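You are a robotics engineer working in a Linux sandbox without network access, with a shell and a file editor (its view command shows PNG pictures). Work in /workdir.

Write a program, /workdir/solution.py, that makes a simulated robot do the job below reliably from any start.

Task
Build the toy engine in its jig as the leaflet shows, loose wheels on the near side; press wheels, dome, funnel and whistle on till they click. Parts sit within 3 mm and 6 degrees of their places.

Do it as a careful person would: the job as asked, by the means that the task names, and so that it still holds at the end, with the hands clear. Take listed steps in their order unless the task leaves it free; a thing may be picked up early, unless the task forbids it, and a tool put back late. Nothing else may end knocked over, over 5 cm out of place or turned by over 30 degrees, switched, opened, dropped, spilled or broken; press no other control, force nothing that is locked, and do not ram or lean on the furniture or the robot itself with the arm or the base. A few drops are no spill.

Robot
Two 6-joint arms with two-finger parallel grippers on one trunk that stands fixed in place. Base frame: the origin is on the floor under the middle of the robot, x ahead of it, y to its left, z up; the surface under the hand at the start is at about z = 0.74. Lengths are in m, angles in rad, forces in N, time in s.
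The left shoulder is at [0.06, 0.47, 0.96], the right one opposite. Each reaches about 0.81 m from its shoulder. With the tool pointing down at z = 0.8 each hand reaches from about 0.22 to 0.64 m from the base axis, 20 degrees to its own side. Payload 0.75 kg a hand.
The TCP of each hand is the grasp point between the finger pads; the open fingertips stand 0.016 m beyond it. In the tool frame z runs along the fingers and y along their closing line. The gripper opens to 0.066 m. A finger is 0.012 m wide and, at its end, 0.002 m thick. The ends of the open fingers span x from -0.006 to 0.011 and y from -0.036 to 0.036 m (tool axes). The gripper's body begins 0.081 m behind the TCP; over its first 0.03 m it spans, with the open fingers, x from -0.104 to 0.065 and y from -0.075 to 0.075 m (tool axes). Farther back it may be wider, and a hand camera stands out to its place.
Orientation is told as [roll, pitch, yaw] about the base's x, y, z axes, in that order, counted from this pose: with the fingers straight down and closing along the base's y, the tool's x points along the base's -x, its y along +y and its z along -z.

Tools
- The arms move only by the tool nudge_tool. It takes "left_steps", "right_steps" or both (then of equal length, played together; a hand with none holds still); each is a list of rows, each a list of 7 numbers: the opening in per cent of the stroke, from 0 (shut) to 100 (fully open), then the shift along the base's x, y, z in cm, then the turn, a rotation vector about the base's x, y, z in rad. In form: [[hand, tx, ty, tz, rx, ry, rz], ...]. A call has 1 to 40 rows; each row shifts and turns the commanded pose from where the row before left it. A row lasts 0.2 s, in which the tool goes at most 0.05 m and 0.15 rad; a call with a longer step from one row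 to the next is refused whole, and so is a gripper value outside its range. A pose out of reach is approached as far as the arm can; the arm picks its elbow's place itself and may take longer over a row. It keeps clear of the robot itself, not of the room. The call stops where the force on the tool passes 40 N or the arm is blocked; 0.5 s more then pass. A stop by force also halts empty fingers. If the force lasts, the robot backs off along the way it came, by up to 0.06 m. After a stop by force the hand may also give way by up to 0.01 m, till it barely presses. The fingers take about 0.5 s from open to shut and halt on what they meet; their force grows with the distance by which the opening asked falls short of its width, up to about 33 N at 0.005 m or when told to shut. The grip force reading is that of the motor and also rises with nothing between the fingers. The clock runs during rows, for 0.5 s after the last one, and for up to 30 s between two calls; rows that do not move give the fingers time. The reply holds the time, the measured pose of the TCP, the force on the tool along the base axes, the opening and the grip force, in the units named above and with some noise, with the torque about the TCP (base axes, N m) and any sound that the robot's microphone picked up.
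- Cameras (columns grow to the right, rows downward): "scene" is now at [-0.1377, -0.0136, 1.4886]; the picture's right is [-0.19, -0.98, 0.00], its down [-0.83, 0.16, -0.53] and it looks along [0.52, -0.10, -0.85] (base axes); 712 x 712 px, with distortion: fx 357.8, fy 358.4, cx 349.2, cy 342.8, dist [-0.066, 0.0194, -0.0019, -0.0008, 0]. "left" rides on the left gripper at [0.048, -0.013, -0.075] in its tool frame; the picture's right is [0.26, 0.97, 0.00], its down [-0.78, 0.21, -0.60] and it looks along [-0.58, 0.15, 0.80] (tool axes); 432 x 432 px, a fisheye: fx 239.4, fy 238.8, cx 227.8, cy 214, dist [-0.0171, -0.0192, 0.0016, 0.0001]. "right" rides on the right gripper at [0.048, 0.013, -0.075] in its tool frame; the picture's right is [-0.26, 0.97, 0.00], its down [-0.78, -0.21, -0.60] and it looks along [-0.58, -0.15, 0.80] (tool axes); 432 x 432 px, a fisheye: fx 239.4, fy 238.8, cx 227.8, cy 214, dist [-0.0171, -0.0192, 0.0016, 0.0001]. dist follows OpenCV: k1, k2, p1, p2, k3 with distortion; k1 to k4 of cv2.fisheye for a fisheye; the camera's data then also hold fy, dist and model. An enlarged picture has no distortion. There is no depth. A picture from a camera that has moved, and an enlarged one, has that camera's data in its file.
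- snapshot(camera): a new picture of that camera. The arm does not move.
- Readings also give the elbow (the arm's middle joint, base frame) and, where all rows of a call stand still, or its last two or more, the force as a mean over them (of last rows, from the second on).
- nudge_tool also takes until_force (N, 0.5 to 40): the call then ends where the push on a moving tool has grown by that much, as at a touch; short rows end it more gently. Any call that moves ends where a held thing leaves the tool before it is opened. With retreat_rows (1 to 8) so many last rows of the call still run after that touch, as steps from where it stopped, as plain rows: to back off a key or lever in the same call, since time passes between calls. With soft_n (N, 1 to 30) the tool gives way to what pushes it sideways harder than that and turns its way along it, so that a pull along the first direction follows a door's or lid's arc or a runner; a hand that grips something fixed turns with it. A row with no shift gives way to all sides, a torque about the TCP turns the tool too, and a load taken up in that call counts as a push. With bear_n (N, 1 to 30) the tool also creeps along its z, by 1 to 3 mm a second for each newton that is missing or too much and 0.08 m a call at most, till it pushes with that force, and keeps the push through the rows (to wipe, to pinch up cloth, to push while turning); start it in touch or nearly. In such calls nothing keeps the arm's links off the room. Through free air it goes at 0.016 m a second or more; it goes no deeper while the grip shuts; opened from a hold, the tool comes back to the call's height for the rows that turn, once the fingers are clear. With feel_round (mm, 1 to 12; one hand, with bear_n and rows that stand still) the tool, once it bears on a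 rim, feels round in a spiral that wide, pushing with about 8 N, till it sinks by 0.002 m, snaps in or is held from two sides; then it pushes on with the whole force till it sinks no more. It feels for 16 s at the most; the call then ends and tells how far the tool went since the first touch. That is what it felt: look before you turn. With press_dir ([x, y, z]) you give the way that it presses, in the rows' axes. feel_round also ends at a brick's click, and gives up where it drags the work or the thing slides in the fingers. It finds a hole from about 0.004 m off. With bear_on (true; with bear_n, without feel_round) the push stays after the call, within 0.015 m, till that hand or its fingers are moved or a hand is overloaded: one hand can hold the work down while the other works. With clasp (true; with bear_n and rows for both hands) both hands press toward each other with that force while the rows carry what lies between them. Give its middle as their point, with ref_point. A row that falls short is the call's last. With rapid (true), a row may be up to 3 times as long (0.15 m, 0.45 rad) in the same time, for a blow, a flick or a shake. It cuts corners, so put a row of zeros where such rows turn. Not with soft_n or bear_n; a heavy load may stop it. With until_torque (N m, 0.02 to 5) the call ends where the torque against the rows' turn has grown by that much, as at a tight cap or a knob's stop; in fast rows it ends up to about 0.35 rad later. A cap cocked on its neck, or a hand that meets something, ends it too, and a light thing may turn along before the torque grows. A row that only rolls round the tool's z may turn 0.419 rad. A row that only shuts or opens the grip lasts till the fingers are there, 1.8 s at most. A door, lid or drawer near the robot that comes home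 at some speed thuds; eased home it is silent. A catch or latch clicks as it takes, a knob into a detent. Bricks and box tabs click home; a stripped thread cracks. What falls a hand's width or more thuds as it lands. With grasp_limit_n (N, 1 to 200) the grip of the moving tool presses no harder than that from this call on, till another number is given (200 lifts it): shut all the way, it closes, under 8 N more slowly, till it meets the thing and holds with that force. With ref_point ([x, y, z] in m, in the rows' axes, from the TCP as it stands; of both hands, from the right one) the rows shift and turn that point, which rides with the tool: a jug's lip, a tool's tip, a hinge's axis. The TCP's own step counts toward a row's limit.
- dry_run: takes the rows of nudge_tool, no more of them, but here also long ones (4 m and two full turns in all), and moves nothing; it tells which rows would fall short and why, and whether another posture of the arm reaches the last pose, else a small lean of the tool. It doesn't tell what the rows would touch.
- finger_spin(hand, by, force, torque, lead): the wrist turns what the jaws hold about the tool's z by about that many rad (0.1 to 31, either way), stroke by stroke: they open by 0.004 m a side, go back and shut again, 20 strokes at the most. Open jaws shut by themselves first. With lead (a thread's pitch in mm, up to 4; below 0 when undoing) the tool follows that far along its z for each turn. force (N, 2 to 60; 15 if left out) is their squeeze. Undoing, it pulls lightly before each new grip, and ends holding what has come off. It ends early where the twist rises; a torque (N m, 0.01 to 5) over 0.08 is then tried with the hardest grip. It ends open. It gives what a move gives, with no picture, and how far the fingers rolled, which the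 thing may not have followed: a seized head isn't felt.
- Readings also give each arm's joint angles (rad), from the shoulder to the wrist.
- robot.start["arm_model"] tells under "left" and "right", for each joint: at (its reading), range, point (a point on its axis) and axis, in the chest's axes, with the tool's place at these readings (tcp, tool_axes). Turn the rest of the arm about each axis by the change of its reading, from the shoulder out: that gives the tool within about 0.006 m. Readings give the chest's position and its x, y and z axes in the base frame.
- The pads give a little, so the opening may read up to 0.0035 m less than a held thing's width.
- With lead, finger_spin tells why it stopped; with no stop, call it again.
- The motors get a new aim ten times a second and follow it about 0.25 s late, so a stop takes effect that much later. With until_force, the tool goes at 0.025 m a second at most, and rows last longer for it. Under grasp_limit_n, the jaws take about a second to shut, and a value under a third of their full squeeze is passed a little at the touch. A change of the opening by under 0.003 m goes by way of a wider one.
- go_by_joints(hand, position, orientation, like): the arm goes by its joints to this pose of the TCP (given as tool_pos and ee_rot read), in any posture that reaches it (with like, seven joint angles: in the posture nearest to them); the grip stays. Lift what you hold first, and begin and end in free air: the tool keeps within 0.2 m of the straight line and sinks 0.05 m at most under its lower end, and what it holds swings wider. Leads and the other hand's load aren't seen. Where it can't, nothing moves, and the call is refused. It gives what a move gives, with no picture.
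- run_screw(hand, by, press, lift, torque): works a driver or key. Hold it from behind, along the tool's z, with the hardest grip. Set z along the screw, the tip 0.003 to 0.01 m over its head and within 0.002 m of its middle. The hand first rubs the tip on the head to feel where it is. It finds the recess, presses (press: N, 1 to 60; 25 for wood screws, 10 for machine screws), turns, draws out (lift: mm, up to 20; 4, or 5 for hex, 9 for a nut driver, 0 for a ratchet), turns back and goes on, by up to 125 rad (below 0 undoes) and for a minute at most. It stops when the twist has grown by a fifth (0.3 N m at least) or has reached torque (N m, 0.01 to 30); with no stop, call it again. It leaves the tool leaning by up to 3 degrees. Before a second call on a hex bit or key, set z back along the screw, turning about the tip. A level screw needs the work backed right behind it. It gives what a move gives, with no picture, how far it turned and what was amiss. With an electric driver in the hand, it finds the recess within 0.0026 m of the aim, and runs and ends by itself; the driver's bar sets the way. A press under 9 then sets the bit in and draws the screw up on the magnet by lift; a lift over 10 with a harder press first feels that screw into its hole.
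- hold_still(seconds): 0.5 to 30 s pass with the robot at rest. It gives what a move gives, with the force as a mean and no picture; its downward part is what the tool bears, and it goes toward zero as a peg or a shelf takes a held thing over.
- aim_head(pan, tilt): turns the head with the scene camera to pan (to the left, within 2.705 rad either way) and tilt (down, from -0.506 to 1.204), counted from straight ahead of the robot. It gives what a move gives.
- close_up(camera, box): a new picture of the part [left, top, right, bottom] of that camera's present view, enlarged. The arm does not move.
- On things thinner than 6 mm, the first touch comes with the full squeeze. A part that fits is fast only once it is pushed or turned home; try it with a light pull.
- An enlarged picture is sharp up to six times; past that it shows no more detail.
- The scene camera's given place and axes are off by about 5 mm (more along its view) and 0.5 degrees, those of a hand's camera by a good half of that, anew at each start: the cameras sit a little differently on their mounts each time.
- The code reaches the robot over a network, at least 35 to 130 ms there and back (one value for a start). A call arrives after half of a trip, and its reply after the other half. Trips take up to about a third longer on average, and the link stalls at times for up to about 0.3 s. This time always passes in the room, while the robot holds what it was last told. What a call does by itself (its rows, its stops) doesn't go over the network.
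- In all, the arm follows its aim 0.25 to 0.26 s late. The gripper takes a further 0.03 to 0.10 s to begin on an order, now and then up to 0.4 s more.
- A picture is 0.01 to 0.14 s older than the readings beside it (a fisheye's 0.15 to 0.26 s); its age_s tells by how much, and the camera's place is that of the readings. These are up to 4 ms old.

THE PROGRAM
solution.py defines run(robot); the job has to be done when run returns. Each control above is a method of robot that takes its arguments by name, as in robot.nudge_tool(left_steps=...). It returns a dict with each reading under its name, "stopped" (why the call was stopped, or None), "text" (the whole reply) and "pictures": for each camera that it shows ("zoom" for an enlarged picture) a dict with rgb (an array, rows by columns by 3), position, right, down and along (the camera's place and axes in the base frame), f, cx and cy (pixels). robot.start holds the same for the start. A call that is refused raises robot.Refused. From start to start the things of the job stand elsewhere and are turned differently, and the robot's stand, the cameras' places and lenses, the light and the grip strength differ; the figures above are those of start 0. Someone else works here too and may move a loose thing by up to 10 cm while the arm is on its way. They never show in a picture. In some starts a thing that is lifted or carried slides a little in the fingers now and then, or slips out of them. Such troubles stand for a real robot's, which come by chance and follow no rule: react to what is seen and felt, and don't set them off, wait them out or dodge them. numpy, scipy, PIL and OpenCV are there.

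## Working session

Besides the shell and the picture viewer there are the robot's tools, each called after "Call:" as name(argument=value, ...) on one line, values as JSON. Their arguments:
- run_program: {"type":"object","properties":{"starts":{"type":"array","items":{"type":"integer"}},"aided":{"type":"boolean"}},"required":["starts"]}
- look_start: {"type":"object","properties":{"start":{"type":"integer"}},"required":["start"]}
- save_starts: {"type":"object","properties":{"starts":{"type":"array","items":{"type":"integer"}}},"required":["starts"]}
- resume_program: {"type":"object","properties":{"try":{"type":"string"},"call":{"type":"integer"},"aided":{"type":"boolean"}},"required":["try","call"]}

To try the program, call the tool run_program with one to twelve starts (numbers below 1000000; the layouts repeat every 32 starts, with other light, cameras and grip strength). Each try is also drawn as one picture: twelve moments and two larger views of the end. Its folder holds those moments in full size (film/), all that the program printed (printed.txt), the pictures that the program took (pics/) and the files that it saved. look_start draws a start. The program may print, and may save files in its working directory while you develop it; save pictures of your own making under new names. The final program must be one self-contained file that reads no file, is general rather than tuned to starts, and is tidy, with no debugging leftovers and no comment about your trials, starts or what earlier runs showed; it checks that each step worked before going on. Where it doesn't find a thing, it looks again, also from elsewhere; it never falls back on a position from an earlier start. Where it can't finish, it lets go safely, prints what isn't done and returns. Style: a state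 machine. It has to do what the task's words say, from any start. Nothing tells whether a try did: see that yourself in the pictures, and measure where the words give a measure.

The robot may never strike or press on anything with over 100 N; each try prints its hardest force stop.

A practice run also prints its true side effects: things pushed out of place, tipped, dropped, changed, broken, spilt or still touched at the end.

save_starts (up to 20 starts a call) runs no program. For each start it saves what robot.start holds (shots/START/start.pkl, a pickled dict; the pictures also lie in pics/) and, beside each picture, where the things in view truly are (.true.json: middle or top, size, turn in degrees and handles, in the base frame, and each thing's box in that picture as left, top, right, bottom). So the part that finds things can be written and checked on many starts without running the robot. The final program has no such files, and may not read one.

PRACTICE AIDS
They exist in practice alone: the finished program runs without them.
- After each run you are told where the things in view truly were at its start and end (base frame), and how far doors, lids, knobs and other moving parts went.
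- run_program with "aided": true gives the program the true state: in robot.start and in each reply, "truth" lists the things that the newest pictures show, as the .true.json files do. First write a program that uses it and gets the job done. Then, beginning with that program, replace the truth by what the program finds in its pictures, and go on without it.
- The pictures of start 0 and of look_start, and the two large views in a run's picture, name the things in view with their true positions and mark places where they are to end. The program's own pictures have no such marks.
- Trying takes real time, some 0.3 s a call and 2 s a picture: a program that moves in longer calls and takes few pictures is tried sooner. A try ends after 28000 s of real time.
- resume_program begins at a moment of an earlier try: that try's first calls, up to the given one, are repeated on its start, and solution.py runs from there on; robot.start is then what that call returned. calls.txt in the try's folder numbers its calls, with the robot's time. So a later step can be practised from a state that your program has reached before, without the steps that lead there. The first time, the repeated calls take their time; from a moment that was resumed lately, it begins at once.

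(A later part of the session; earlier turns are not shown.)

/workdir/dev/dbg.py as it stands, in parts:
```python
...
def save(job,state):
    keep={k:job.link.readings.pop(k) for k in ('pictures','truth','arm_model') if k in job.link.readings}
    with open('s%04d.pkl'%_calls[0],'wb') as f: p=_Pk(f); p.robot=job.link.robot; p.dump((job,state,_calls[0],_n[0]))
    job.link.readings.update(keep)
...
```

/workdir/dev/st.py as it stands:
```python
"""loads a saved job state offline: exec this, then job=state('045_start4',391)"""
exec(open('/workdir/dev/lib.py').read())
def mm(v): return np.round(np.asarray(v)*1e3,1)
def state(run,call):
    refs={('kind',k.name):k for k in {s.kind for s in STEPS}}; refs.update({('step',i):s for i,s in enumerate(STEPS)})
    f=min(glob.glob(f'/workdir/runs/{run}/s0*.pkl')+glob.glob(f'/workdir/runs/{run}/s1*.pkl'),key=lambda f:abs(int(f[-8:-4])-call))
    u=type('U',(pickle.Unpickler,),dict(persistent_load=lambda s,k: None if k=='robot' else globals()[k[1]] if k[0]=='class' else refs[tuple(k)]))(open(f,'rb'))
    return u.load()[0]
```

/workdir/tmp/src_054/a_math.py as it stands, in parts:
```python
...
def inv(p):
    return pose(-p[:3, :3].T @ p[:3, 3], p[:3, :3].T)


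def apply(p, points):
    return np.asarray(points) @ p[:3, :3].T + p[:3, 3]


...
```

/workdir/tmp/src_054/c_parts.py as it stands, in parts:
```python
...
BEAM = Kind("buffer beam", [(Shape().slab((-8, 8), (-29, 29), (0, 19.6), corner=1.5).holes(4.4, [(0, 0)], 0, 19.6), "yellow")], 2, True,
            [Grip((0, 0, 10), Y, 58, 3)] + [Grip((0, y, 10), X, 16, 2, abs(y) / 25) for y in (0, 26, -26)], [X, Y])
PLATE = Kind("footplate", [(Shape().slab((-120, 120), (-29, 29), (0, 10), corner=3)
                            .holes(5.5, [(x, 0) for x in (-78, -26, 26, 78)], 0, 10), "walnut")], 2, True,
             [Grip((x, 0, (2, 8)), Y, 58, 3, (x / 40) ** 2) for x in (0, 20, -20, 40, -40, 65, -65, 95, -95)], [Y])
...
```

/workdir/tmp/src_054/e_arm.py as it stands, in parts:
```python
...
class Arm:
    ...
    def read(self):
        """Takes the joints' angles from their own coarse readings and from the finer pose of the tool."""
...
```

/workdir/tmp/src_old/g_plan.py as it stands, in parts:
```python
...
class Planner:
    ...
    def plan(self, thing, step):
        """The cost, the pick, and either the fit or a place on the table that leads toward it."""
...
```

```bash
cd /workdir; f(){ awk -v a=$2 -v b=$3 '$1>=a && $1<=b' runs/054_start$1/o.txt | grep -v ' engine v\| gap [0-9]* ->\|  bear\|^ *[0-9]*   gap' | sed 's/  */ /g; s/\[ /[/g' | cut -c1-${4:-150}; }; grep 'PLAN\|TROUBLE\|survey\|examine' runs/054_start8/o.txt | sed 's/  */ /g' | cut -c1-170; f 8 270 392; f 8 940 1000
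```

```text
 8 survey missing ['buffer beam'] fallen []
 249 examine buffer beam True
 306 TROUBLE the left arm was stopped: stopped in row 8 (left hand): the held thing left the tool; the commanded pose is now the measured one
 315 survey missing [] fallen []
 315 PLAN s142 [the axle at +52 mm] axle at [255. 260.] left lean 45>45 w 8.0 cost 1.0+1.2 FIT 2s
 390 TROUBLE something holds the left hand up
 418 survey missing [] fallen []
 418 PLAN s237 [the axle at +52 mm] axle at [313. 395.] left lean 45>45 w 8.0 cost 1.0+1.2 FIT 2s
 430 PLAN s241 [the axle at +52 mm] axle at [384. 363.] left lean 45>45 w 8.0 cost 1.0+1.2 FIT 2s
 487 PLAN s295 [the axle at +0 mm] axle at [407. 188.] left lean 45>45 w 8.0 cost 1.0+1.2 FIT 1s
 580 PLAN s388 [the axle at -52 mm] axle at [546. 353.] left lean 54>39 w 8.0 cost 1.4+1.2 FIT 1s
 642 PLAN s441 [the wheel at +0 mm] wheel at [366. 280.] left lean 36>54 w 44.0 cost 0.6+2.0 FIT 0s
 708 PLAN s513 [the wheel at +52 mm] wheel at [585. 262.] left lean 36>55 w 44.0 cost 0.7+2.5 FIT 1s
 766 PLAN s569 [the wheel at -52 mm] wheel at [571. 0.] right lean 36>54 w 44.0 cost 2.1+3.1 FIT 0s
 987 TROUBLE something holds the right hand up
1015 examine the wheel at -52 mm False
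1034 examine the axle at -52 mm True
1044 survey missing ['wheel'] fallen []
1124 PLAN s814 [the wheel at -52 mm] wheel at [389. -99.] right lean 36>54 w 44.0 cost 0.7+3.4 FIT 1s
1133 TROUBLE the wheel is not where it was
1140 examine the axle at -52 mm True
1150 survey missing ['wheel'] fallen []
1231 PLAN s871 [the wheel at -52 mm] wheel at [ 390. -100.] right lean 36>54 w 44.0 cost 0.7+3.4 FIT 1s
1240 TROUBLE the wheel is not where it was
1246 examine the axle at -52 mm True
1255 survey missing ['wheel'] fallen []
1374 examine the wheel at -52 mm True
1413 TROUBLE something holds the right hand up
 271 RAKE call 121 real 283
 285 held v33 0.78 0.78 0.78 n 176 0.78 [-0.4 -0.3 -0.6 -0.7 6.1 3.2] gap 57.5
 288 settle n 1 [0.6 0.8 -0.2 -1.9 1.4 -0.6]
 306 #133 nudge_tool stopped in row 8 (left hand): the held thing left the tool; the commanded pose is now the measured one
 306 TROUBLE the left arm was stopped: stopped in row 8 (left hand): the held thing left the tool; the commanded pose is now the measured one
 306 RECOVER call 133 real 311
 306 SURVEY call 133 real 311
 315 survey missing [] fallen []
 315 PLAN s142 [the axle at +52 mm] axle at [255. 260.] left lean 45>45 w 8.0 cost 1.0+1.2 FIT 2s
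 315 PICK call 142 real 329
 329 locate axle v41 1.00/44 True [-1.6 3.1 0.7 0. 0. 0. ]
 332 locate axle v42 0.97/54 True [0.1 0. 0.3 0. 0. 0. ]
 333 settle n 0 [0.3 0.2 0. -1.4 -1.7 -5.8]
 334 settle n 1 [0. 0.2 0.5 -5.1 -4.7 -6.1]
 336 FIT call 153 real 340
 338 held v44 0.86 n 305 0.86 [-0.4 0.3 -0.3 -2.4 -0.7 -2.4] gap 6.7
 348 held v46 0.87 n 302 0.87 [0.2 0. 0.2 -0.5 2. 0.2] gap 6.7
 351 held v48 0.88 n 303 0.88 [0.2 -0.1 0.3 0.5 3.5 0.8] gap 6.7
 352 adv True n 1 end 49.5 miss [-0.2 -0. -49. -1.1 -4.4 2.6] lag [0.5 -0.2 0.1]
 352 settle n 0 [-0.2 -0. 0. -1.1 -4.4 2.6]
 355 adv True n 4 end 42.0 miss [0.4 0.1 -39.9 -0.2 1.9 2.7] lag [1. 0. -1.7]
 357 AX #173 30/25/90 - - ['fit', 'lower', 'advance']
 358 AX #174 30/17/90 - - ['fit', 'lower', 'advance']
 359 AX #175 30/12/90 - - ['fit', 'lower', 'advance']
 359 adv True n 4 end 13.5 miss [1. 0. -12.4 -0.1 -0.3 -0.9] lag [0.4 0.3 -0.9]
 360 AX #176 30/13/90 - - ['fit', 'lower', 'settle']
 361 AX #177 31/12/90 - - ['fit', 'lower', 'settle']
 361 settle n 3 [-0.8 -0.8 0.5 -1.1 2.2 -2.5]
 363 AX #180 31/12/91 - - ['fit', 'lower', 'advance']
 364 AX #181 32/10/91 - - ['fit', 'lower', 'advance']
 365 adv False n 4 end 6.0 miss [-1.6 2.1 -10.4 7.1 10.7 6.4] lag [1.6 -1.9 3.9]
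 366 AX #183 33/11/91 - - ['fit', 'fit', 'bear']
 367 AX #184 33/13/91 - - ['fit', 'fit', 'advance']
 368 AX #185 33/16/90 - - ['fit', 'fit', 'advance']
 369 AX #186 33/21/90 - - ['fit', 'fit', 'advance']
 370 AX #187 33/25/90 - - ['fit', 'fit', 'advance']
 371 AX #188 - - - ['fit', 'fit', 'advance']
 375 adv True n 10 end 0.0 miss [0.7 -1.4 0.2 -6.8 -5.9 3.9] lag [-0.7 1.9 -6.2]
 377 held v50 0.87 n 306 0.87 [0.2 -0.1 0.2 0.3 4.9 1.8] gap 6.7
 380 adv True n 2 end 49.5 miss [-1.6 0.3 -47. 9.8 5.9 -2.2] lag [2.1 -0.7 5.6]
 382 settle n 3 [1.1 -0.1 1.6 -0.8 -2.1 -5.9]
 386 adv True n 5 end 42.0 miss [-1.2 0.7 -42.2 2.8 4.5 -4.5] lag [2.4 -1.5 6.4]
 389 AX #210 31/21/90 - - ['fit', 'lower', 'advance']
 390 AX #211 31/13/90 - - ['fit', 'lower', 'advance']
 390 adv True n 4 end 13.5 miss [-0.1 0.6 -13.5 -1.1 4.9 -4.4] lag [2.9 -3.5 8.6]
 390 TROUBLE something holds the left hand up
 390 RECOVER call 211 real 388
 392 AX #212 - - - ['unload', 'withdraw', 'glide']
 944 #715 nudge_tool heard: snap
 944 AX #715 29/1/86 31/0/90 32/4/100 ['pinch', 'squeeze', 'set_gap']
 944 T gap 64.1 [25.5 52.8 -34.5 30.4] [(-5, 774, 86), (-32, 776, 86)]
 944 squeeze True
 946 AX #716 31/0/89 31/0/90 32/4/100 ['pinch', 'pinch', 'bear']
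 946 T [0. 0. 0.] [22. 53.9 -32.7 33.5] [(-3, 773, 89), (-30, 773, 89)]
 947 AX #717 31/0/90 31/0/90 32/4/100 ['pinch', 'pinch', 'set_gap']
 947 T gap 65.5 [26.5 55.6 -34.9 32.7] [(-3, 773, 90), (-30, 773, 90)]
 948 PINCH () the wheel at +52 mm True [(-3, 773, 90), (-30, 773, 90)]
 948 PRESS call 718 real 905
 948 T before flush [(-2, 777, 100), (-33, 771, 100)]
 962 settle n 3 [-0.3 -0.4 1.8 4.4 1. -0. ]
 962 T set [49.3 46.2 49.3 46.2] [(-2, 777, 100), (-33, 771, 100)]
 966 AX #732 31/1/92 31/1/92 31/5/100 ['push_flush', 'poke', 'advance']
 967 AX #733 31/1/94 30/1/94 29/6/100 ['push_flush', 'poke', 'advance']
 967 adv False n 6 end -5.0 miss [0.9 2.3 -2.8 -6.9 8. 8.9] lag [5.6 -2.4 2.7]
 967 poke the axle at -52 mm right 1 -0.9
 968 AX #734 31/0/90 31/0/90 32/4/100 ['push_flush', 'push_flush', 'bear']
 968 T [0. 0. 0.] [39.2 50.7 39.2 50.7] [(-2, 777, 100), (-34, 770, 101)]
 970 T after flush [(-2, 777, 100), (-34, 770, 101)]
 980 settle n 1 [-0.6 -0.1 0.7 1.6 3.3 -1.8]
 980 T set [21.6 82.3 -40.4 60.1] [(-2, 777, 100), (-34, 770, 101)]
 984 adv True n 5 end 7.0 miss [0.6 -0.7 -7.3 -4.8 1.5 -3.1] lag [0. 1.4 2.2]
 985 locate wheel v166 0.53/46 True [-4. -1. -0.3 0. 0. 0. ]
 987 AX #749 31/0/90 31/0/90 32/4/99 ['pinch', 'pinch', 'settle']
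 987 TROUBLE something holds the right hand up
 987 RECOVER call 749 real 932
 988 AX #750 31/0/90 31/0/90 32/4/100 ['unload', 'withdraw', 'glide']
 988 SURVEY call 750 real 932
 996 locate wheel v168 0.42/97 False [0. 0. 0. 0. 0. 0.]
 996 locate wheel v168 0.46/94 False [0. 0. 0. 0. 0. 0.]
```

View /workdir/runs/054_start8/film.png

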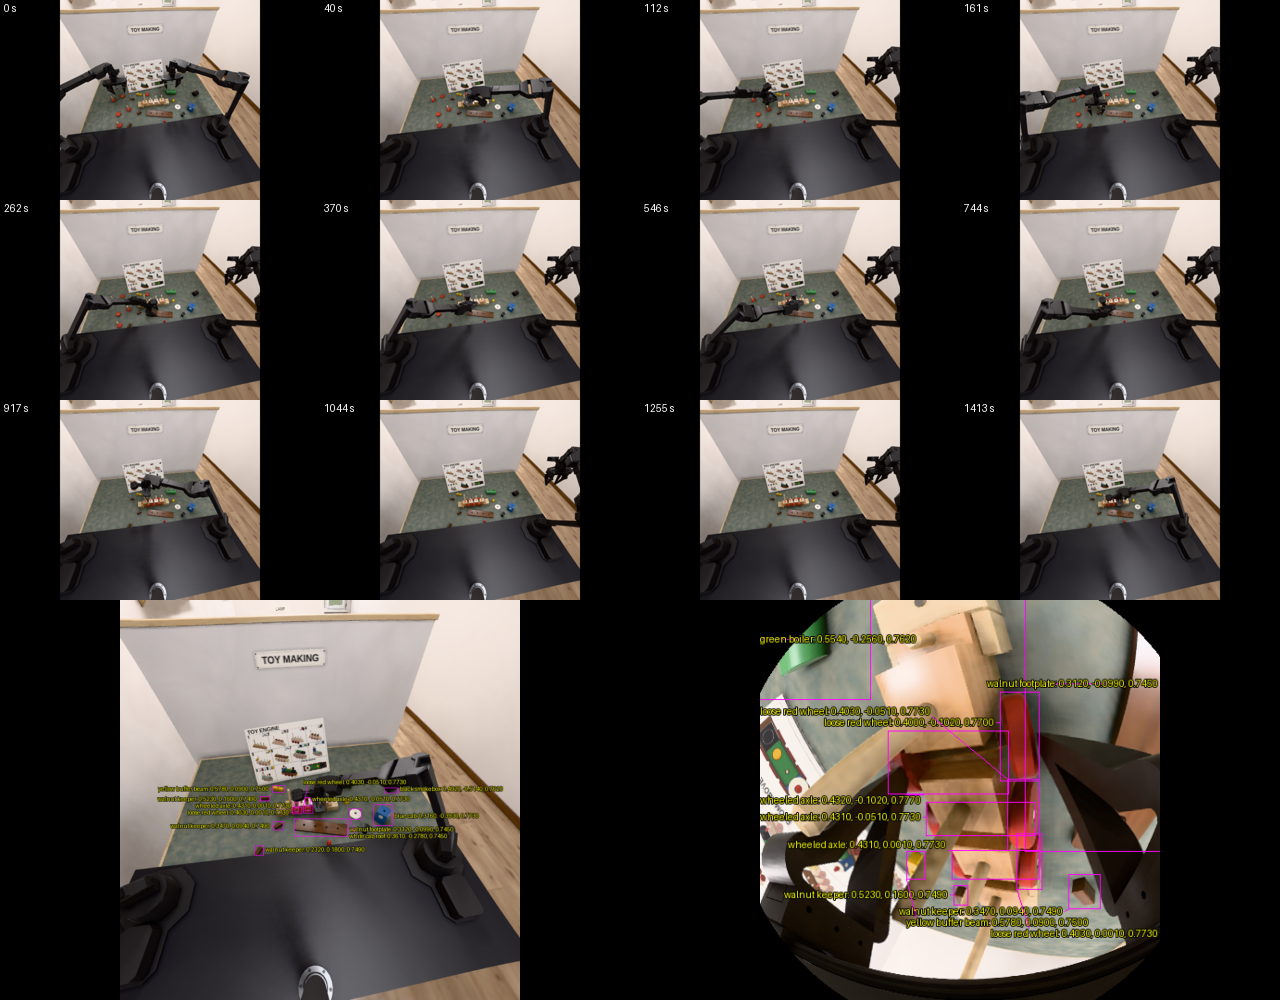

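```bash
cd /workdir; ls runs/054_start8/s0[0-4]*.pkl | tr '\n' ' '; cat > tmp/a.py <<'EOF'
exec(open('/workdir/dev/st.py').read())
for c in (97,121,142,388):
    job=state('054_start8',c); w=job.world
    print(c,[(mm(apply(inv(w.jig),t.middle)).round(),t.relays, np.round((inv(w.jig)@t.pose)[:3,0],2)) for t in w.things if t.kind in (BEAM,PLATE)], job.plan and job.plan.stroke)
EOF
python3 tmp/a.py; awk '$1>=200 && $1<=316' runs/054_start8/o.txt | sed 's/  */ /g; s/\[ /[/g' | cut -c1-150; sed -n '118,136p' runs/054_start8/calls.txt | cut -c1-150
```

```text
runs/054_start8/s0097.pkl runs/054_start8/s0104.pkl runs/054_start8/s0133.pkl runs/054_start8/s0142.pkl runs/054_start8/s0153.pkl runs/054_start8/s0211.pkl runs/054_start8/s0228.pkl runs/054_start8/s0237.pkl runs/054_start8/s0241.pkl runs/054_start8/s0254.pkl runs/054_start8/s0295.pkl runs/054_start8/s0310.pkl runs/054_start8/s0388.pkl runs/054_start8/s0400.pkl runs/054_start8/s0441.pkl runs/054_start8/s0453.pkl 97 [(array([-118.,  -40.,    5.]), 0, array([ 0.23,  0.97, -0.  ])), (array([147., 139.,  10.]), 0, array([-0.91,  0.41, -0.  ])), (array([27., 38., 10.]), 0, array([ 1.  ,  0.03, -0.  ]))] None
121 [(array([147., 139.,  10.]), 0, array([-0.91,  0.41, -0.  ])), (array([ 48., -64.,  10.]), 1, array([ 1.  ,  0.04, -0.  ]))] [ 0.02 -0.1   0.  ]
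142 [(array([147., 139.,  10.]), 0, array([-0.91,  0.41, -0.  ])), (array([-117.,  -49.,    5.]), 0, array([ 0.27,  0.96, -0.  ])), (array([ 48., -64.,  10.]), 1, array([ 1.  ,  0.04, -0.  ]))] None
388 [(array([147., 139.,  10.]), 0, array([-0.91,  0.41, -0.  ])), (array([-117.,  -49.,    5.]), 0, array([ 0.27,  0.96, -0.  ])), (array([ 48., -64.,  10.]), 1, array([ 1.  ,  0.04, -0.  ]))] None
 203 search v28 [('buffer beam', array([461., -15., 750.]))]
 203 VERIFY call 97 real 247
 249 engine v29 0.90/133 [0. -0. 0.7]
 249 locate buffer beam v30 0.95/90 True [0.2 0.9 0.6 0. 0. 4.2]
 249 examine buffer beam True
 249 PICK call 104 real 268
 260 locate footplate v31 1.00/126 True [-1.7 0.8 -0. -0. -0. 1. ]
 262 locate footplate v32 0.99/154 True [0.1 -0.1 0.2 -0. 0. -0.6]
 264 settle n 0 [1.3 0.4 0.1 -7.7 0.1 2.9]
 268 settle n 6 [0.4 -0.8 1.3 -5.7 -9.5 -2.6]
 270 gap 0.0 -> 57.5
 271 RAKE call 121 real 283
 285 engine v33 0.93/60 [-0.3 -0. -0.1]
 285 held v33 0.78 0.78 0.78 n 176 0.78 [-0.4 -0.3 -0.6 -0.7 6.1 3.2] gap 57.5
 288 settle n 1 [0.6 0.8 -0.2 -1.9 1.4 -0.6]
 306 #133 nudge_tool stopped in row 8 (left hand): the held thing left the tool; the commanded pose is now the measured one
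 306 TROUBLE the left arm was stopped: stopped in row 8 (left hand): the held thing left the tool; the commanded pose is now the measured one
 306 RECOVER call 133 real 311
 306 SURVEY call 133 real 311
 315 survey missing [] fallen []
 315 PLAN s142 [the axle at +52 mm] axle at [255. 260.] left lean 45>45 w 8.0 cost 1.0+1.2 FIT 2s
 315 PICK call 142 real 329
118 267.5 s nudge_tool
119 268.3 s nudge_tool
120 269.9 s nudge_tool
121 271.3 s nudge_tool
122 273.6 s nudge_tool
123 281.5 s nudge_tool
124 283.6 s nudge_tool
125 284.8 s hold_still
126 284.8 s snapshot
127 286.7 s nudge_tool
128 287.5 s nudge_tool
129 291.4 s nudge_tool
130 293.0 s nudge_tool
131 295.4 s nudge_tool
132 303.2 s nudge_tool
133 305.9 s nudge_tool
134 307.8 s nudge_tool
135 315.2 s nudge_tool
136 315.3 s snapshot
```

```bash
cd /workdir; f(){ awk -v a=$2 -v b=$3 '$1>=a && $1<=b' runs/054_start$1/o.txt | grep -v ' engine v\| gap [0-9]* ->\|^ *[0-9]*   gap' | sed 's/  */ /g; s/\[ /[/g' | cut -c1-${4:-140}; }; f 0 1500 1562; echo; f 0 2180 2236; echo; f 13 1205 1262
```

```text
1507 locate keeper v232 1.00/46 True [-0.9 1.2 1.4 -0. 0. -4.8]
1509 locate keeper v233 0.92/56 True [-0. -0.1 -0.3 0. -0. 1.5]
1511 settle n 0 [0.1 -0.3 0.5 -0.7 -0. 4. ]
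1512 settle n 1 [-0.4 0.1 0.4 -0.1 -1.6 5.4]
1515 FIT call 1103 real 1258
1516 held v234 0.97 n 53 0.97 [0.5 0.9 -0.9 -8.2 -37.1 -1. ] gap 38.8
1525 held v235 0.87 n 61 0.87 [0.5 1.1 -1.1 -5. -0.3 1.4] gap 38.8
1528 held v236 0.84 0.81 0.81 n 60 0.84 [-0. 0.7 0.1 -1.5 -2.6 -0.4] gap 38.8
1529 adv True n 1 end 21.5 miss [0.9 -0.4 -21.5 4.5 6.7 -9. ] lag [-0.7 0.1 0.1]
1530 settle n 1 [-0.1 0.3 0.6 1.5 0.9 6.7]
1532 adv False n 3 end 14.0 miss [-0.9 0. -20. -8.6 3.7 4.6] lag [0.8 -0.3 5. ]
1534 bear [-0. -0. -3.5] moved [-0. -0.1 0.2] F [4.0, 1.9, -1.1]
1550 held v237 0.83 0.81 0.84 n 57 0.83 [0.8 1. -1.8 -7.7 1.5 7.4] gap 38.8
1560 adv False n 11 end 21.5 miss [-2.3 -0.8 -21.8 -16. 8.3 15. ] lag [2.1 0.4 10.4]
1560 TROUBLE something holds the right hand up
1560 RECOVER call 1150 real 1299

2181 settle n 0 [1.2 1.1 0.9 5.1 -3.2 -9.9]
2182 settle n 2 [-0.3 -0.8 0.3 -1.3 -7.8 9.3]
2186 FIT call 1682 real 1799
2187 held v301 0.97 n 94 0.97 [-0.5 -0.1 -0.3 2.7 0.4 0.7] gap 56.5
2194 held v302 1.00 n 87 1.00 [0.1 -0. 0. -1.2 2.7 0.5] gap 56.5
2197 held v303 1.00 n 94 1.00 [0.1 -0.1 0. -1.1 1.1 0.2] gap 56.5
2198 adv True n 1 end 22.5 miss [0.5 0.6 -22.7 2.7 6.8 3.8] lag [-0.1 -0.3 1. ]
2201 settle n 3 [-1.3 0.6 1. -1.9 8.1 -1.3]
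2204 adv True n 4 end 15.0 miss [-0.6 0.8 -15.3 -0.9 2.3 -3.2] lag [0.3 -0.6 0.4]
2208 adv True n 4 end 3.0 miss [-0.6 0.1 -2.4 -2.6 2.2 1.7] lag [0.8 -0. 1.3]
2211 adv False n 4 end -1.5 miss [-1.7 -0.2 -0. -5.3 6.9 0.1] lag [1.9 0.3 4.9]
2215 INSPECT call 1711 real 1836
2215 TRUE the roof at +78 mm [(array([2., -4., 0.]), 0, 133.0)]
2216 locate roof v304 1.00/86 True [1.6 0.5 -0.2 0. 0. 0. ]
2216 PLAN s1713 [the dome at -26 mm] dome at [275. -351.] right lean 12>12 w 28.0 cost 0.3+0.9 FIT 1s
2216 PICK call 1713 real 1838
2226 locate dome v305 1.00/38 True [-1.8 0.3 -0.5 0. 0. 0. ]
2228 locate dome v306 1.00/50 True [-0.1 -0.3 0.5 0. 0. 0. ]
2230 settle n 0 [-0.1 -0.8 -0.6 -4.4 3.8 -3.6]
2234 TROUBLE something holds the right hand up
2234 RECOVER call 1727 real 1846
2235 SURVEY call 1728 real 1847

1210 locate buffer beam v175 1.00/60 True [-3.4 3.3 1.5 0. 0. -9.5]
1212 locate buffer beam v176 1.00/78 True [-0. -0.2 0.3 0. 0. -2.6]
1213 settle n 0 [0.8 -1.3 -0.7 -3.3 -0.3 1.2]
1216 settle n 3 [-0.6 0.9 -0.2 1.4 -8.3 -4.8]
1219 SET_DOWN call 954 real 1056
1225 held v177 1.00 n 87 1.00 [-0.3 0.1 -0.6 -2.4 2. 1.4] gap 57.0
1229 adv False n 4 end -1.5 miss [-0.5 1.5 -1.2 6.1 -2.2 3.3] lag [0.4 -0.9 4.1]
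1234 locate buffer beam v178 1.00/74 True [1.5 -1.4 1.2 0. -0. 4.5]
1234 PLAN s969 [the buffer beam at -110 mm] buffer beam at [295. 96.] right lean 12>12 w 58.0 cost 0.2+0.1 FIT 0s
1234 PICK call 969 real 1067
1252 locate buffer beam v179 1.00/62 True [0.2 -0.8 -0.7 0. -0. 2.1]
1255 locate buffer beam v180 1.00/78 True [-0. 0.2 -0.1 0. 0. -2.6]
1256 settle n 1 [-0.5 -0.7 -0.2 -4.7 -0.3 2.4]
1260 TROUBLE something holds the right hand up
1260 RECOVER call 986 real 1080
1262 SURVEY call 987 real 1081
```

```bash
cd /workdir; f(){ awk -v a=$2 -v b=$3 '$1>=a && $1<=b' runs/054_start$1/o.txt | grep -v ' engine v\| gap [0-9]* ->\|^ *[0-9]*   gap' | sed 's/  */ /g; s/\[ /[/g' | cut -c1-${4:-140}; }; f 2 880 920; echo; f 9 2085 2145; echo; f 13 990 1027; echo; f 7 560 616
```

```text
 883 locate keeper v134 0.62/42 False [0. 0. 0. 0. 0. 0.]
 883 search v134 [('keeper', array([492., 24., 749.]))]
 883 PLAN s684 [the keeper at -52 mm] keeper at [492. 24.] left lean 30>30 w 14.8 cost 1.7+2.3 FIT 1s
 883 PICK call 684 real 797
 890 locate keeper v135 0.74/44 True [-0.9 -1.5 -3.3 -0. -0. -39.1]
 892 locate keeper v136 0.78/52 True [-0.5 -0.3 -2.2 0. -0. 21.2]
 894 settle n 0 [0.9 -0.3 0.8 -3.7 0.5 5.6]
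 897 settle n 5 [0.5 -0.5 0.2 1.8 -4.1 5.9]
 900 FIT call 700 real 807
 902 held v137 0.84 0.79 0.81 n 56 0.84 [1.5 0.4 -3.2 25.2 -3.8 -10.1] gap 14.1
 918 held v138 0.83 0.82 0.81 n 63 0.83 [1.3 -0.6 -1.4 6.8 9.1 15. ] gap 14.1
 918 TROUBLE the keeper has slid too far in the fingers
 918 RECOVER call 708 real 821

2085 SET_DOWN call 1534 real 1751
2093 held v325 1.00 n 53 1.00 [-0.2 -0.1 1.5 0.8 3.5 -5.7] gap 38.8
2098 adv False n 4 end -1.5 miss [0.1 -0.2 -0.7 0.7 -3.6 -6.3] lag [-0.3 -0.2 3.5]
2103 locate keeper v326 0.92/56 True [-0.1 -0.2 0.7 -0. -0. 18.1]
2103 PLAN s1549 [the keeper at -52 mm] keeper at [269. 66.] right lean 12>12 w 39.6 cost 0.1+1.0 FIT 0s
2103 PICK call 1549 real 1763
2122 locate keeper v327 1.00/46 True [-0.2 -0.1 0.3 -0. 0. -0.5]
2125 locate keeper v328 0.99/58 True [0.1 -0. -0.1 0. 0. -3.9]
2127 settle n 1 [0.5 -0.8 0.4 -1.7 -4.8 5.1]
2130 settle n 3 [-0.7 -0.1 0. 3.6 0.8 -4.9]
2133 FIT call 1566 real 1777
2134 held v329 1.00 n 53 1.00 [0.7 -0.1 0.4 -3.6 -26.5 5.7] gap 38.9
2143 held v330 0.65 0.82 0.84 n 32 0.84 SLID [2.6 1.6 -3.2 -95.7 46.9 -74.4] gap 38.9
2143 TROUBLE the keeper has slid too far in the fingers
2143 HALT
2143 END calls 1573 views 330 real 1784 cpu 160

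1001 locate keeper v147 1.00/49 True [-0.2 -1. -0.8 0. 0. 11.6]
1004 locate keeper v148 1.00/58 True [0.3 0.1 -0.4 0. -0. -5.5]
1006 settle n 1 [-0.7 0.6 0.1 6.4 -1.8 5.9]
1008 settle n 2 [-0.8 -0.5 -0.7 -3.8 5.2 0.6]
1010 FIT call 789 real 879
1012 held v149 1.00 n 54 1.00 [0. 0.1 0.6 4.4 -5.9 10.8] gap 39.0
1020 held v150 0.62 0.62 0.62 n 39 0.62 [0. 0. 0. 0. 0. 0.] gap 39.0
1023 held v151 0.60 0.84 0.86 n 33 0.86 SLID [4.9 -0.3 1.1 22.6 270.8 13.5] gap 39.0
1026 held v152 0.44 0.66 0.70 n 26 0.44 [0. 0. 0. 0. 0. 0.] gap 39.0
1026 TROUBLE the keeper is not in the fingers as it was
1026 RECOVER call 802 real 895

 561 held v117 1.00 n 53 1.00 [-1.2 -0.1 0.6 3.9 -10. 0.5] gap 26.8
 568 adv False n 6 end -1.5 miss [-2.4 -1. 1.1 -1.3 7.3 2.6] lag [1.8 0.8 2.1]
 573 locate dome v118 1.00/47 True [3.2 0.8 -0.4 0. 0. 0. ]
 573 PLAN s431 [the wheel at -52 mm] wheel at [394. 266.] left lean 36>59 w 44.0 cost 0.7+2.3 FIT 0s
 573 PICK call 431 real 585
 582 locate wheel v119 1.00/56 True [-0.5 -0.2 1.1 0. 0. 0. ]
 585 locate wheel v120 1.00/69 True [-0.1 0.2 0.2 0. 0. 0. ]
 586 settle n 0 [0.2 -0.3 -0.2 1.4 -1.1 -3. ]
 587 settle n 1 [-0.5 0.4 0.1 -2.6 1.2 5.1]
 590 FIT call 443 real 596
 591 held v121 0.99 n 67 0.99 [0.3 -0. 0.5 -14.2 15. -9.1] gap 41.1
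 603 held v122 0.98 n 45 0.98 [-0.1 0.1 0.3 0.8 -7.1 0.3] gap 41.1
 603 axle v123 0.39/399 False tip [-33.8 -51.1 34.3] tilt 2.0
 606 settle n 1 [0.4 -0.1 -0.1 2. 2.5 3.5]
 608 bore v125 0.25/113 hole 0.83 True False tip in wheel [-0.4 -0.2 -9.8] in jig [-33.8 -51.1 34.3]
 610 bore v127 0.27/208 hole 0.85 True False tip in wheel [0.3 0.6 -6.7] in jig [-33.8 -51.1 34.3]
 613 bore v129 0.27/198 hole 0.85 True False tip in wheel [0.9 0. -2.4] in jig [-33.8 -51.1 34.3]
 615 bore v131 0.31/183 hole 0.84 True False tip in wheel [0.3 0.2 -1.8] in jig [-33.8 -51.1 34.3]
 615 TROUBLE the axle for the wheel at -52 mm does not show
 615 RECOVER call 468 real 625
```

```bash
cd /workdir; cat dev/mont.py; python3 - <<'EOF'
from PIL import Image
fs=['13/v149','13/v150','13/v151','13/v152','9/v329','9/v330']
W=Image.new('RGB',(3*520,2*520))
for i,f in enumerate(fs):
    s,v=f.split('/'); im=Image.open(f'/workdir/runs/054_start{s}/{v}.jpg').crop((190,170,500,480)).resize((520,520),Image.LANCZOS); W.paste(im,(i%3*520,i//3*520))
W.save('/workdir/tmp/a.jpg',quality=90)
EOF
```

```text
import sys,glob
from PIL import Image, ImageDraw
def mont(files,cols,size,out='/workdir/tmp/m.png'):
    rows=(len(files)+cols-1)//cols
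    W=Image.new('RGB',(cols*size,rows*size))
    for i,f in enumerate(files):
        im=Image.open(f).convert('RGB'); s=size/max(im.size); im=im.resize((int(im.size[0]*s),int(im.size[1]*s)),Image.LANCZOS)
        ImageDraw.Draw(im).text((3,3),f.split('/')[-1][:-4],fill=(255,0,255))
        W.paste(im,((i%cols)*size,(i//cols)*size))
    W.save(out)
if __name__=='__main__':
    cols,size,d=int(sys.argv[1]),int(sys.argv[2]),sys.argv[3]
    fs=[]
    for a in sys.argv[4:]:
        if a.isdigit(): fs+=sorted(glob.glob(f'{d}/pics/{int(a):03d}_*.png'))
        else: fs+=sorted(glob.glob(f'{d}/{a}'))
    mont(fs,cols,size)
```

View /workdir/tmp/a.jpg

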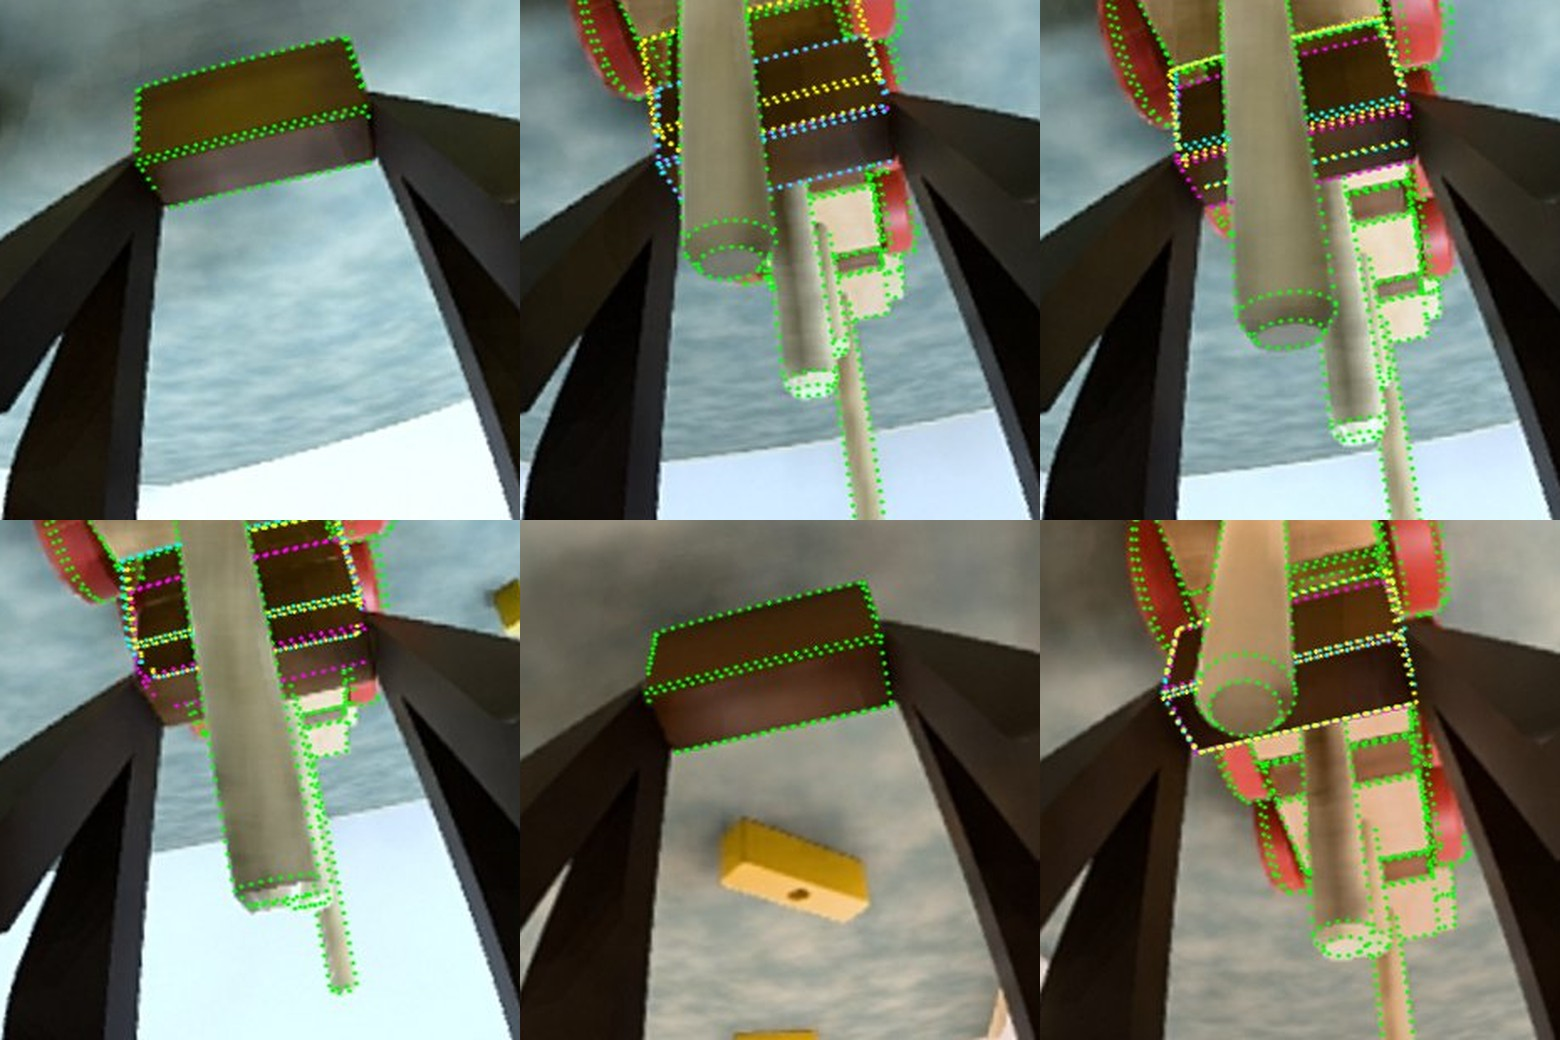

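```bash
cd /workdir; cat src/d_vision.py
```

```text
# ----------------------------------------------------------------------------- pictures

# The colours of each material from shade to glare, in a picture whose mat has the colour MAT.
MAT = np.array([100.0, 110.0, 106.0])
PALETTE = {
    "mat": [(46, 52, 48), (62, 70, 65), (82, 90, 86), (94, 107, 106), (110, 117, 112), (111, 126, 126), (132, 146, 144)],
    "wood": [(84, 62, 36), (120, 94, 60), (131, 114, 86), (173, 143, 108), (165, 150, 122), (206, 193, 167), (235, 225, 205)],
    "walnut": [(28, 16, 6), (46, 26, 5), (86, 55, 28), (95, 67, 46), (104, 80, 66), (139, 125, 124), (185, 182, 188)],
    "red": [(60, 10, 3), (96, 18, 5), (173, 52, 36), (163, 67, 59), (170, 100, 96), (168, 122, 124)],
    "yellow": [(80, 62, 4), (133, 108, 3), (198, 166, 27), (206, 176, 66), (179, 161, 86)],
    "green": [(6, 36, 10), (14, 59, 15), (30, 90, 42), (66, 130, 83), (114, 162, 136)],
    "blue": [(2, 26, 64), (16, 52, 93), (43, 99, 176), (102, 139, 202), (74, 96, 125)],
    "white": [(156, 164, 170), (175, 195, 207), (210, 213, 218), (235, 244, 251)],
    "black": [(6, 9, 10), (16, 14, 9), (21, 18, 25), (41, 37, 41), (49, 48, 55), (83, 87, 97), (120, 124, 138)],
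}
COLOURS = list(PALETTE)


def tone(rgb):
    """Colour coordinates in which shade counts for little."""
    total = rgb.sum(-1) + 45
    return np.stack([(rgb[..., 0] - rgb[..., 1]) / total, (rgb[..., 1] - rgb[..., 2]) / total,
                     0.075 * np.log(total)], -1).astype(np.float32)


def colour_table():
    """The chance of each material for every colour on a grid of 64 levels a channel. Walnut in glare looks white."""
    levels = np.arange(64) ** 2 / 11.0
    colours = np.stack(np.meshgrid(levels, levels, levels, indexing="ij"), -1).reshape(-1, 3)
    gaps = np.stack([cKDTree(tone(np.concatenate([np.linspace(a, b, 12) for a, b in zip(ramp, ramp[1:])]))).query(tone(colours))[0]
                     for ramp in PALETTE.values()])
    weights = np.exp((gaps.min(0) - gaps) / (0.004 + 1.0 / (colours.sum(1) + 45)))
    chances, glaring = weights / weights.sum(0), np.ix_([COLOURS.index("walnut"), COLOURS.index("white")], colours.sum(1) > 520)
    chances[glaring] = chances[glaring].sum(0)
    return chances.astype(np.float32)


COLOUR_TABLE = colour_table()


class View:
    """A picture with its lens and the pose at which its camera is believed to be."""

    def __init__(self, picture):
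        left, _, right = np.linalg.svd(np.c_[picture["right"], picture["down"], picture["along"]])
        self.pose = self.given = pose(picture["position"], left @ right)
        self.image = cv2.GaussianBlur(np.asarray(picture["rgb"], np.float32), (0, 0), 0.7)
        self.size = np.array(self.image.shape[1::-1])
        self.focal = np.array([picture["f"], picture.get("fy", picture["f"])])
        self.centre = np.array([picture["cx"], picture["cy"]])
        self.fisheye = picture.get("model") == "fisheye"
        self.dist = np.asarray(picture.get("dist", np.zeros(5)), float)
        self.mat, self.codes, self.chances, self.fingers = MAT, None, {}, []

    def ride(self, arm):
        """Takes the camera's pose, and the fingers in front of it, from an arm."""
        self.pose, self.fingers = arm.calibration.camera(arm.hand, arm.q)[0], finger_bodies(arm.tool, arm.gap)

    @property
    def eye(self):
        return self.pose[:3, 3]

    def project(self, points):
        x, y, z = np.moveaxis((np.asarray(points) - self.eye) @ self.pose[:3, :3], -1, 0)
        k = self.dist
        if self.fisheye:
            across = np.maximum(np.hypot(x, y), 1e-9)
            angle = np.arctan2(across, z)
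            scale = angle * np.polyval([k[3], k[2], k[1], k[0], 1], np.minimum(angle, 1.5) ** 2) / across
            return np.stack([x * scale, y * scale], -1) * self.focal + self.centre
        a, b = x / np.maximum(z, 1e-3), y / np.maximum(z, 1e-3)
        r2 = a * a + b * b
        scale = 1 + k[0] * r2 + k[1] * r2 * r2
        return np.stack([a * scale + 2 * k[2] * a * b + k[3] * (r2 + 2 * a * a),
                         b * scale + k[2] * (r2 + 2 * b * b) + 2 * k[3] * a * b], -1) * self.focal + self.centre

    def shows(self, pixels, margin=4):
        inside = ((pixels > margin) & (pixels < self.size - 1 - margin)).all(-1)
        if self.fisheye:
            inside &= np.linalg.norm(pixels - self.centre, axis=-1) < 0.93 * self.focal[0]
        return inside

    def balance(self, points, guess=None):
        """Takes the colour of the mat from points that mostly lie on it: the commonest one there, or what is like a guess."""
        pixels = self.project(points)
        colours = sample(self.image, pixels[self.shows(pixels)])
        colours = colours[colours.sum(1) > 90]
        if len(colours) > 30:
            tones, every = tone(colours) * (1, 1, 0.35), len(colours) // 300 + 1
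            guess = colours[(cdist(tones[::every], tones) < 0.012).sum(1).argmax() * every] if guess is None else guess
            colours = colours[np.linalg.norm(tones - tone(guess) * (1, 1, 0.35), axis=1) < 0.025]
        self.mat = np.median(colours, 0) if len(colours) > 30 else MAT if guess is None else guess
        self.codes, self.chances = None, {}

    def chance(self, colour, blur=0.0):
        """For each pixel, the chance that it shows this material."""
        if self.codes is None:
            levels = np.sqrt(self.image * (11 * MAT / self.mat).astype(np.float32)).round().clip(0, 63).astype(np.int32)
            self.codes = (levels[..., 0] * 64 + levels[..., 1]) * 64 + levels[..., 2]
        if (colour, blur) not in self.chances:
            self.chances[colour, blur] = (cv2.GaussianBlur(self.chance(colour), (0, 0), blur) if blur
                                          else COLOUR_TABLE[COLOURS.index(colour)][self.codes])
        return self.chances[colour, blur]


def sample(image, pixels):
    """Reads an image between its pixels."""
    count = int(np.prod(pixels.shape[:-1]))
    flat = np.zeros((-(-max(count, 1) // 1024) * 1024, 2), np.float32)
    flat[:count] = pixels.reshape(-1, 2)
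    values = cv2.remap(image, flat.reshape(-1, 1024, 2), None, cv2.INTER_LINEAR, borderMode=cv2.BORDER_REPLICATE)
    return values.reshape((-1,) + image.shape[2:])[:count].reshape(pixels.shape[:-1] + image.shape[2:])


class Outline:
    """The points on the edges of some bodies that a view should show."""

    def __init__(self, view, bodies, hiders, moved, spacing=4.0):
        self.view = view
        eye = apply(inv(moved), view.eye)
        points, tangents, outward, rim, colours = (np.concatenate(column) for column in
                                                   zip(*(self.trace(body, eye, moved, spacing) for body in bodies)))
        keep = view.shows(view.project(apply(moved, points)))
        for body in bodies:
            keep[keep] = ~body.hides(eye, points[keep])
        for body in hiders:
            keep[keep] = ~body.hides(view.eye, apply(moved, points[keep]), skin=0.1 * MM - body.margin)
        points, tangents, outward, rim, colours = (column[keep] for column in (points, tangents, outward, rim, colours))
        beside = points + outward * (2.5 / view.focal[0]) * np.linalg.norm(points - eye, axis=1, keepdims=True)
        beyond = eye + unit(beside - eye) * 1.5
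        for body, start, ends in [(b, eye, beyond) for b in bodies] + [(b, view.eye, apply(moved, beyond)) for b in hiders]:
            alike = rim & (colours == COLOURS.index(body.colour))
            if alike.any():
                rim[alike] = ~body.hides(start, ends[alike], skin=0)
        self.points, self.tangents, self.outward, self.rim, self.colours = points, tangents, outward, rim, colours

    def trace(self, body, eye, moved, spacing):
        """Points, directions and outward sides of the body's edges; rims are where it ends in the picture."""
        shape, turn = body.shape, body.pose[:3, :3]
        sight = apply(inv(body.pose), eye) - shape.ends.mean(1)
        facing = np.einsum("ekj,ej->ek", shape.normals, sight) > 0
        rim = (facing[:, 0] != facing[:, 1]) & (shape.kinds != VALLEY)
        edges = np.flatnonzero(rim | (facing.all(1) & (shape.kinds != SMOOTH)))
        ends = apply(body.pose, shape.ends[edges])
        lengths = np.linalg.norm(np.diff(self.view.project(apply(moved, ends)), axis=1)[:, 0], axis=1)
        total = np.r_[0, np.cumsum(np.minimum(lengths, 600))]
        marks = np.arange(spacing / 2, total[-1], spacing)
        which = np.searchsorted(total, marks) - 1
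        share = ((marks - total[which]) / np.diff(total)[which])[:, None]
        points = ends[which, 0] * (1 - share) + ends[which, 1] * share
        tangents = unit(ends[which, 1] - ends[which, 0])
        outward = unit(np.cross(tangents, eye - points))
        outward *= np.where((outward * (shape.normals[edges[which]].sum(1) @ turn.T)).sum(1) < 0, -1, 1)[:, None]
        return points, tangents, outward, rim[edges[which]], np.full(len(points), COLOURS.index(body.colour))

    def linearise(self, moved, pivot, spread):
        """Pixels, outward normals, and how the pixels move with each column of the spread."""
        points, turn = apply(moved, self.points), moved[:3, :3]
        pixels = self.view.project(points)
        slopes = np.stack([self.view.project(points + 1e-5 * axis) - pixels for axis in (X, Y, Z)], -1) / 1e-5
        along = unit(np.einsum("nij,nj->ni", slopes, self.tangents @ turn.T))
        normals = np.c_[along[:, 1], -along[:, 0]]
        normals *= np.sign(np.einsum("ni,nij,nj->n", normals, slopes, self.outward @ turn.T))[:, None]
        speeds = spread[:3].T[None] + np.cross(spread[3:].T[None], (points - apply(moved, pivot))[:, None])
        return pixels, normals, np.einsum("nij,nkj->nik", slopes, speeds)

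    def own_colour(self, pixels, blur=0.0, among=slice(None)):
        """The chance, at some pixels for each point, of that point's own material. Yellow in glare looks like wood."""
        colours, out = self.colours[among], np.zeros(pixels.shape[:-1], np.float32)
        for colour in np.unique(colours):
            own = colours == colour
            out[own] = sample(self.view.chance(COLOURS[colour], blur), pixels[own])
            if COLOURS[colour] == "yellow":
                out[own] += 0.5 * sample(self.view.chance("wood", blur), pixels[own])
        return out

    def contrast(self, pixels, normals, blur, among):
        """How well the two sides of each point differ: by its material on a rim, else by any colour."""
        inner, outer = pixels - normals * (1.5 + blur), pixels + normals * (1.5 + blur)
        if self.rim[among].all():
            return self.own_colour(inner, blur, among) - self.own_colour(outer, blur, among)
        step = np.linalg.norm(sample(self.view.image, pixels - normals * 1.2) - sample(self.view.image, pixels + normals * 1.2), axis=-1)
        return step / (step + 12)

    def edges(self, pixels, normals, reach):
        """Where edges of the picture cross each normal, and how well each suits the point."""
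        steps = np.arange(-reach - 3, reach + 3.1, 0.5)
        line = pixels[:, None] + normals[:, None] * steps[:, None]
        along = np.c_[-normals[:, 1], normals[:, 0]][:, None] * 1.5
        values = sum(sample(self.view.image, line + k * along) for k in (-1, 0, 1)) * (MAT / self.view.mat / 3)
        slope = np.linalg.norm(values[:, 6:-4] - values[:, 4:-6], axis=2)
        before, here, after = slope[:, :-2], slope[:, 1:-1], slope[:, 2:]
        peak = (here > before) & (here >= after) & (here > 2.5)
        offsets = steps[6:-6] + np.where(peak, 0.25 * (before - after) / np.minimum(before - 2 * here + after, -1e-6), 0)
        own = self.own_colour(line)
        inside, outside = np.maximum(own[:, :-12], own[:, 3:-9]), np.minimum(own[:, 12:], own[:, 9:-3])
        suits = np.where(self.rim[:, None], 0.1 + 0.9 * (0.25 + 0.75 * inside) * (1 - outside),
                         0.1 + 0.4 * np.maximum(inside, outside))
        return offsets, np.where(peak, here / (here + 8), 0) * suits


class Match:
    """The rigid motion that lays the outlines of some bodies onto what the views show.

    The columns of spread are the likely motions about the pivot, one standard deviation each.
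    Rims lead the match, unless it is plain: then all edges count, as for wood in front of wood."""

    def __init__(self, views, bodies, hiders, pivot, spread, plain=False):
        self.views, self.bodies, self.hiders, self.plain = views, bodies, hiders, plain
        self.pivot, self.spread = np.asarray(pivot, float), spread
        self.amounts = np.zeros(spread.shape[1])
        self.information = np.eye(spread.shape[1])
        self.score, self.count = 0.0, 0
        outlines = self.outlines()
        if sum(self.leading(outline).sum() for outline in outlines) >= 8:
            if self.search(outlines):
                outlines = self.outlines()
            self.refine(outlines, 7, (1.5, 1.2) if plain else (3.0, 2.5, 2.0, 1.5))
            self.refine(self.outlines(), 4, (1.5, 1.2, 1.0, 0.8, 0.8))

    @property
    def motion(self):
        return motion(self.spread @ self.amounts, self.pivot)

    @property
    def covariance(self):
        return self.spread @ np.linalg.inv(self.information) @ self.spread.T

    def outlines(self):
        return [Outline(view, self.bodies, self.hiders, self.motion, 2.0 if self.plain else 4.0) for view in self.views]

    def leading(self, outline):
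        return outline.rim | self.plain

    def search(self, outlines):
        """Tries many motions against the blurred colours, narrowing in on the best."""
        random, size = np.random.default_rng(0), len(self.amounts)
        doubt, searched = np.eye(size), False
        for _ in range(9):
            parts = []
            for outline in outlines:
                rims = np.flatnonzero(self.leading(outline))
                rims = rims[::len(rims) // 160 + 1]
                parts.append([outline, rims] + [column[rims] for column in outline.linearise(self.motion, self.pivot, self.spread)])
            width = np.median(np.concatenate([np.linalg.norm(part[4] @ doubt, axis=(1, 2)) for part in parts]))
            if width < (0.8 if self.plain else 2.0):
                break
            blur = float(2 ** np.clip(np.floor(np.log2(width / 3)), 0, 3))
            tries = random.standard_normal((900, size)) @ doubt.T * 1.2
            merit = -0.004 * ((self.amounts + tries) ** 2).sum(1)
            for outline, rims, pixels, normals, speeds in parts:
                contrast = outline.contrast(pixels[:, None] + np.einsum("nik,tk->nti", speeds, tries), normals[:, None], blur, rims)
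                merit += contrast.sum(0) / sum(len(part[1]) for part in parts)
            best = tries[np.argsort(-merit)[:25]]
            centre = best[:8].mean(0)
            doubt = np.linalg.cholesky((best - centre).T @ (best - centre) / len(best) + 0.04 * doubt @ doubt.T)
            self.amounts, searched = self.amounts + centre, True
        return searched

    def refine(self, outlines, reach, widths):
        """Draws the outline to the nearest suitable edges, with a narrowing tolerance in pixels."""
        rows = []
        for outline in outlines:
            pixels, normals, speeds = outline.linearise(self.motion, self.pivot, self.spread)
            rows.append((np.einsum("ni,nik->nk", normals, speeds), *outline.edges(pixels, normals, reach), self.leading(outline)))
        slopes, offsets, strengths, rim = (np.concatenate(column) for column in zip(*rows))
        if not rim.any():
            return
        start = self.amounts
        for width in widths:
            misses = offsets - (slopes @ (self.amounts - start))[:, None]
            pulls = strengths * np.exp(-0.5 * (misses / width) ** 2)
            total = pulls.sum(1)
            weights = total / (total + 0.12) * np.where(rim, 1, 0.6)
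            trust = weights / (0.5 * width) ** 2 / max(1, weights.sum() / 60)
            self.information = slopes.T @ (slopes * trust[:, None]) + np.eye(len(start))
            pull = slopes.T @ (trust * (pulls * misses).sum(1) / (total + 1e-9)) - self.amounts
            self.amounts = self.amounts + np.linalg.solve(self.information, pull)
        found = (strengths * np.exp(-0.5 * (misses / 1.2) ** 2)).max(1)
        self.score, self.count = float(np.minimum(found[rim] / 0.35, 1).mean()), int(rim.sum())


def spread_of(shift, turn):
    """Likely motions from standard deviations along and about the axes; zero rules a motion out."""
    sizes = np.r_[np.broadcast_to(shift, 3), np.broadcast_to(turn, 3)]
    return np.diag(sizes)[:, sizes > 0]
```

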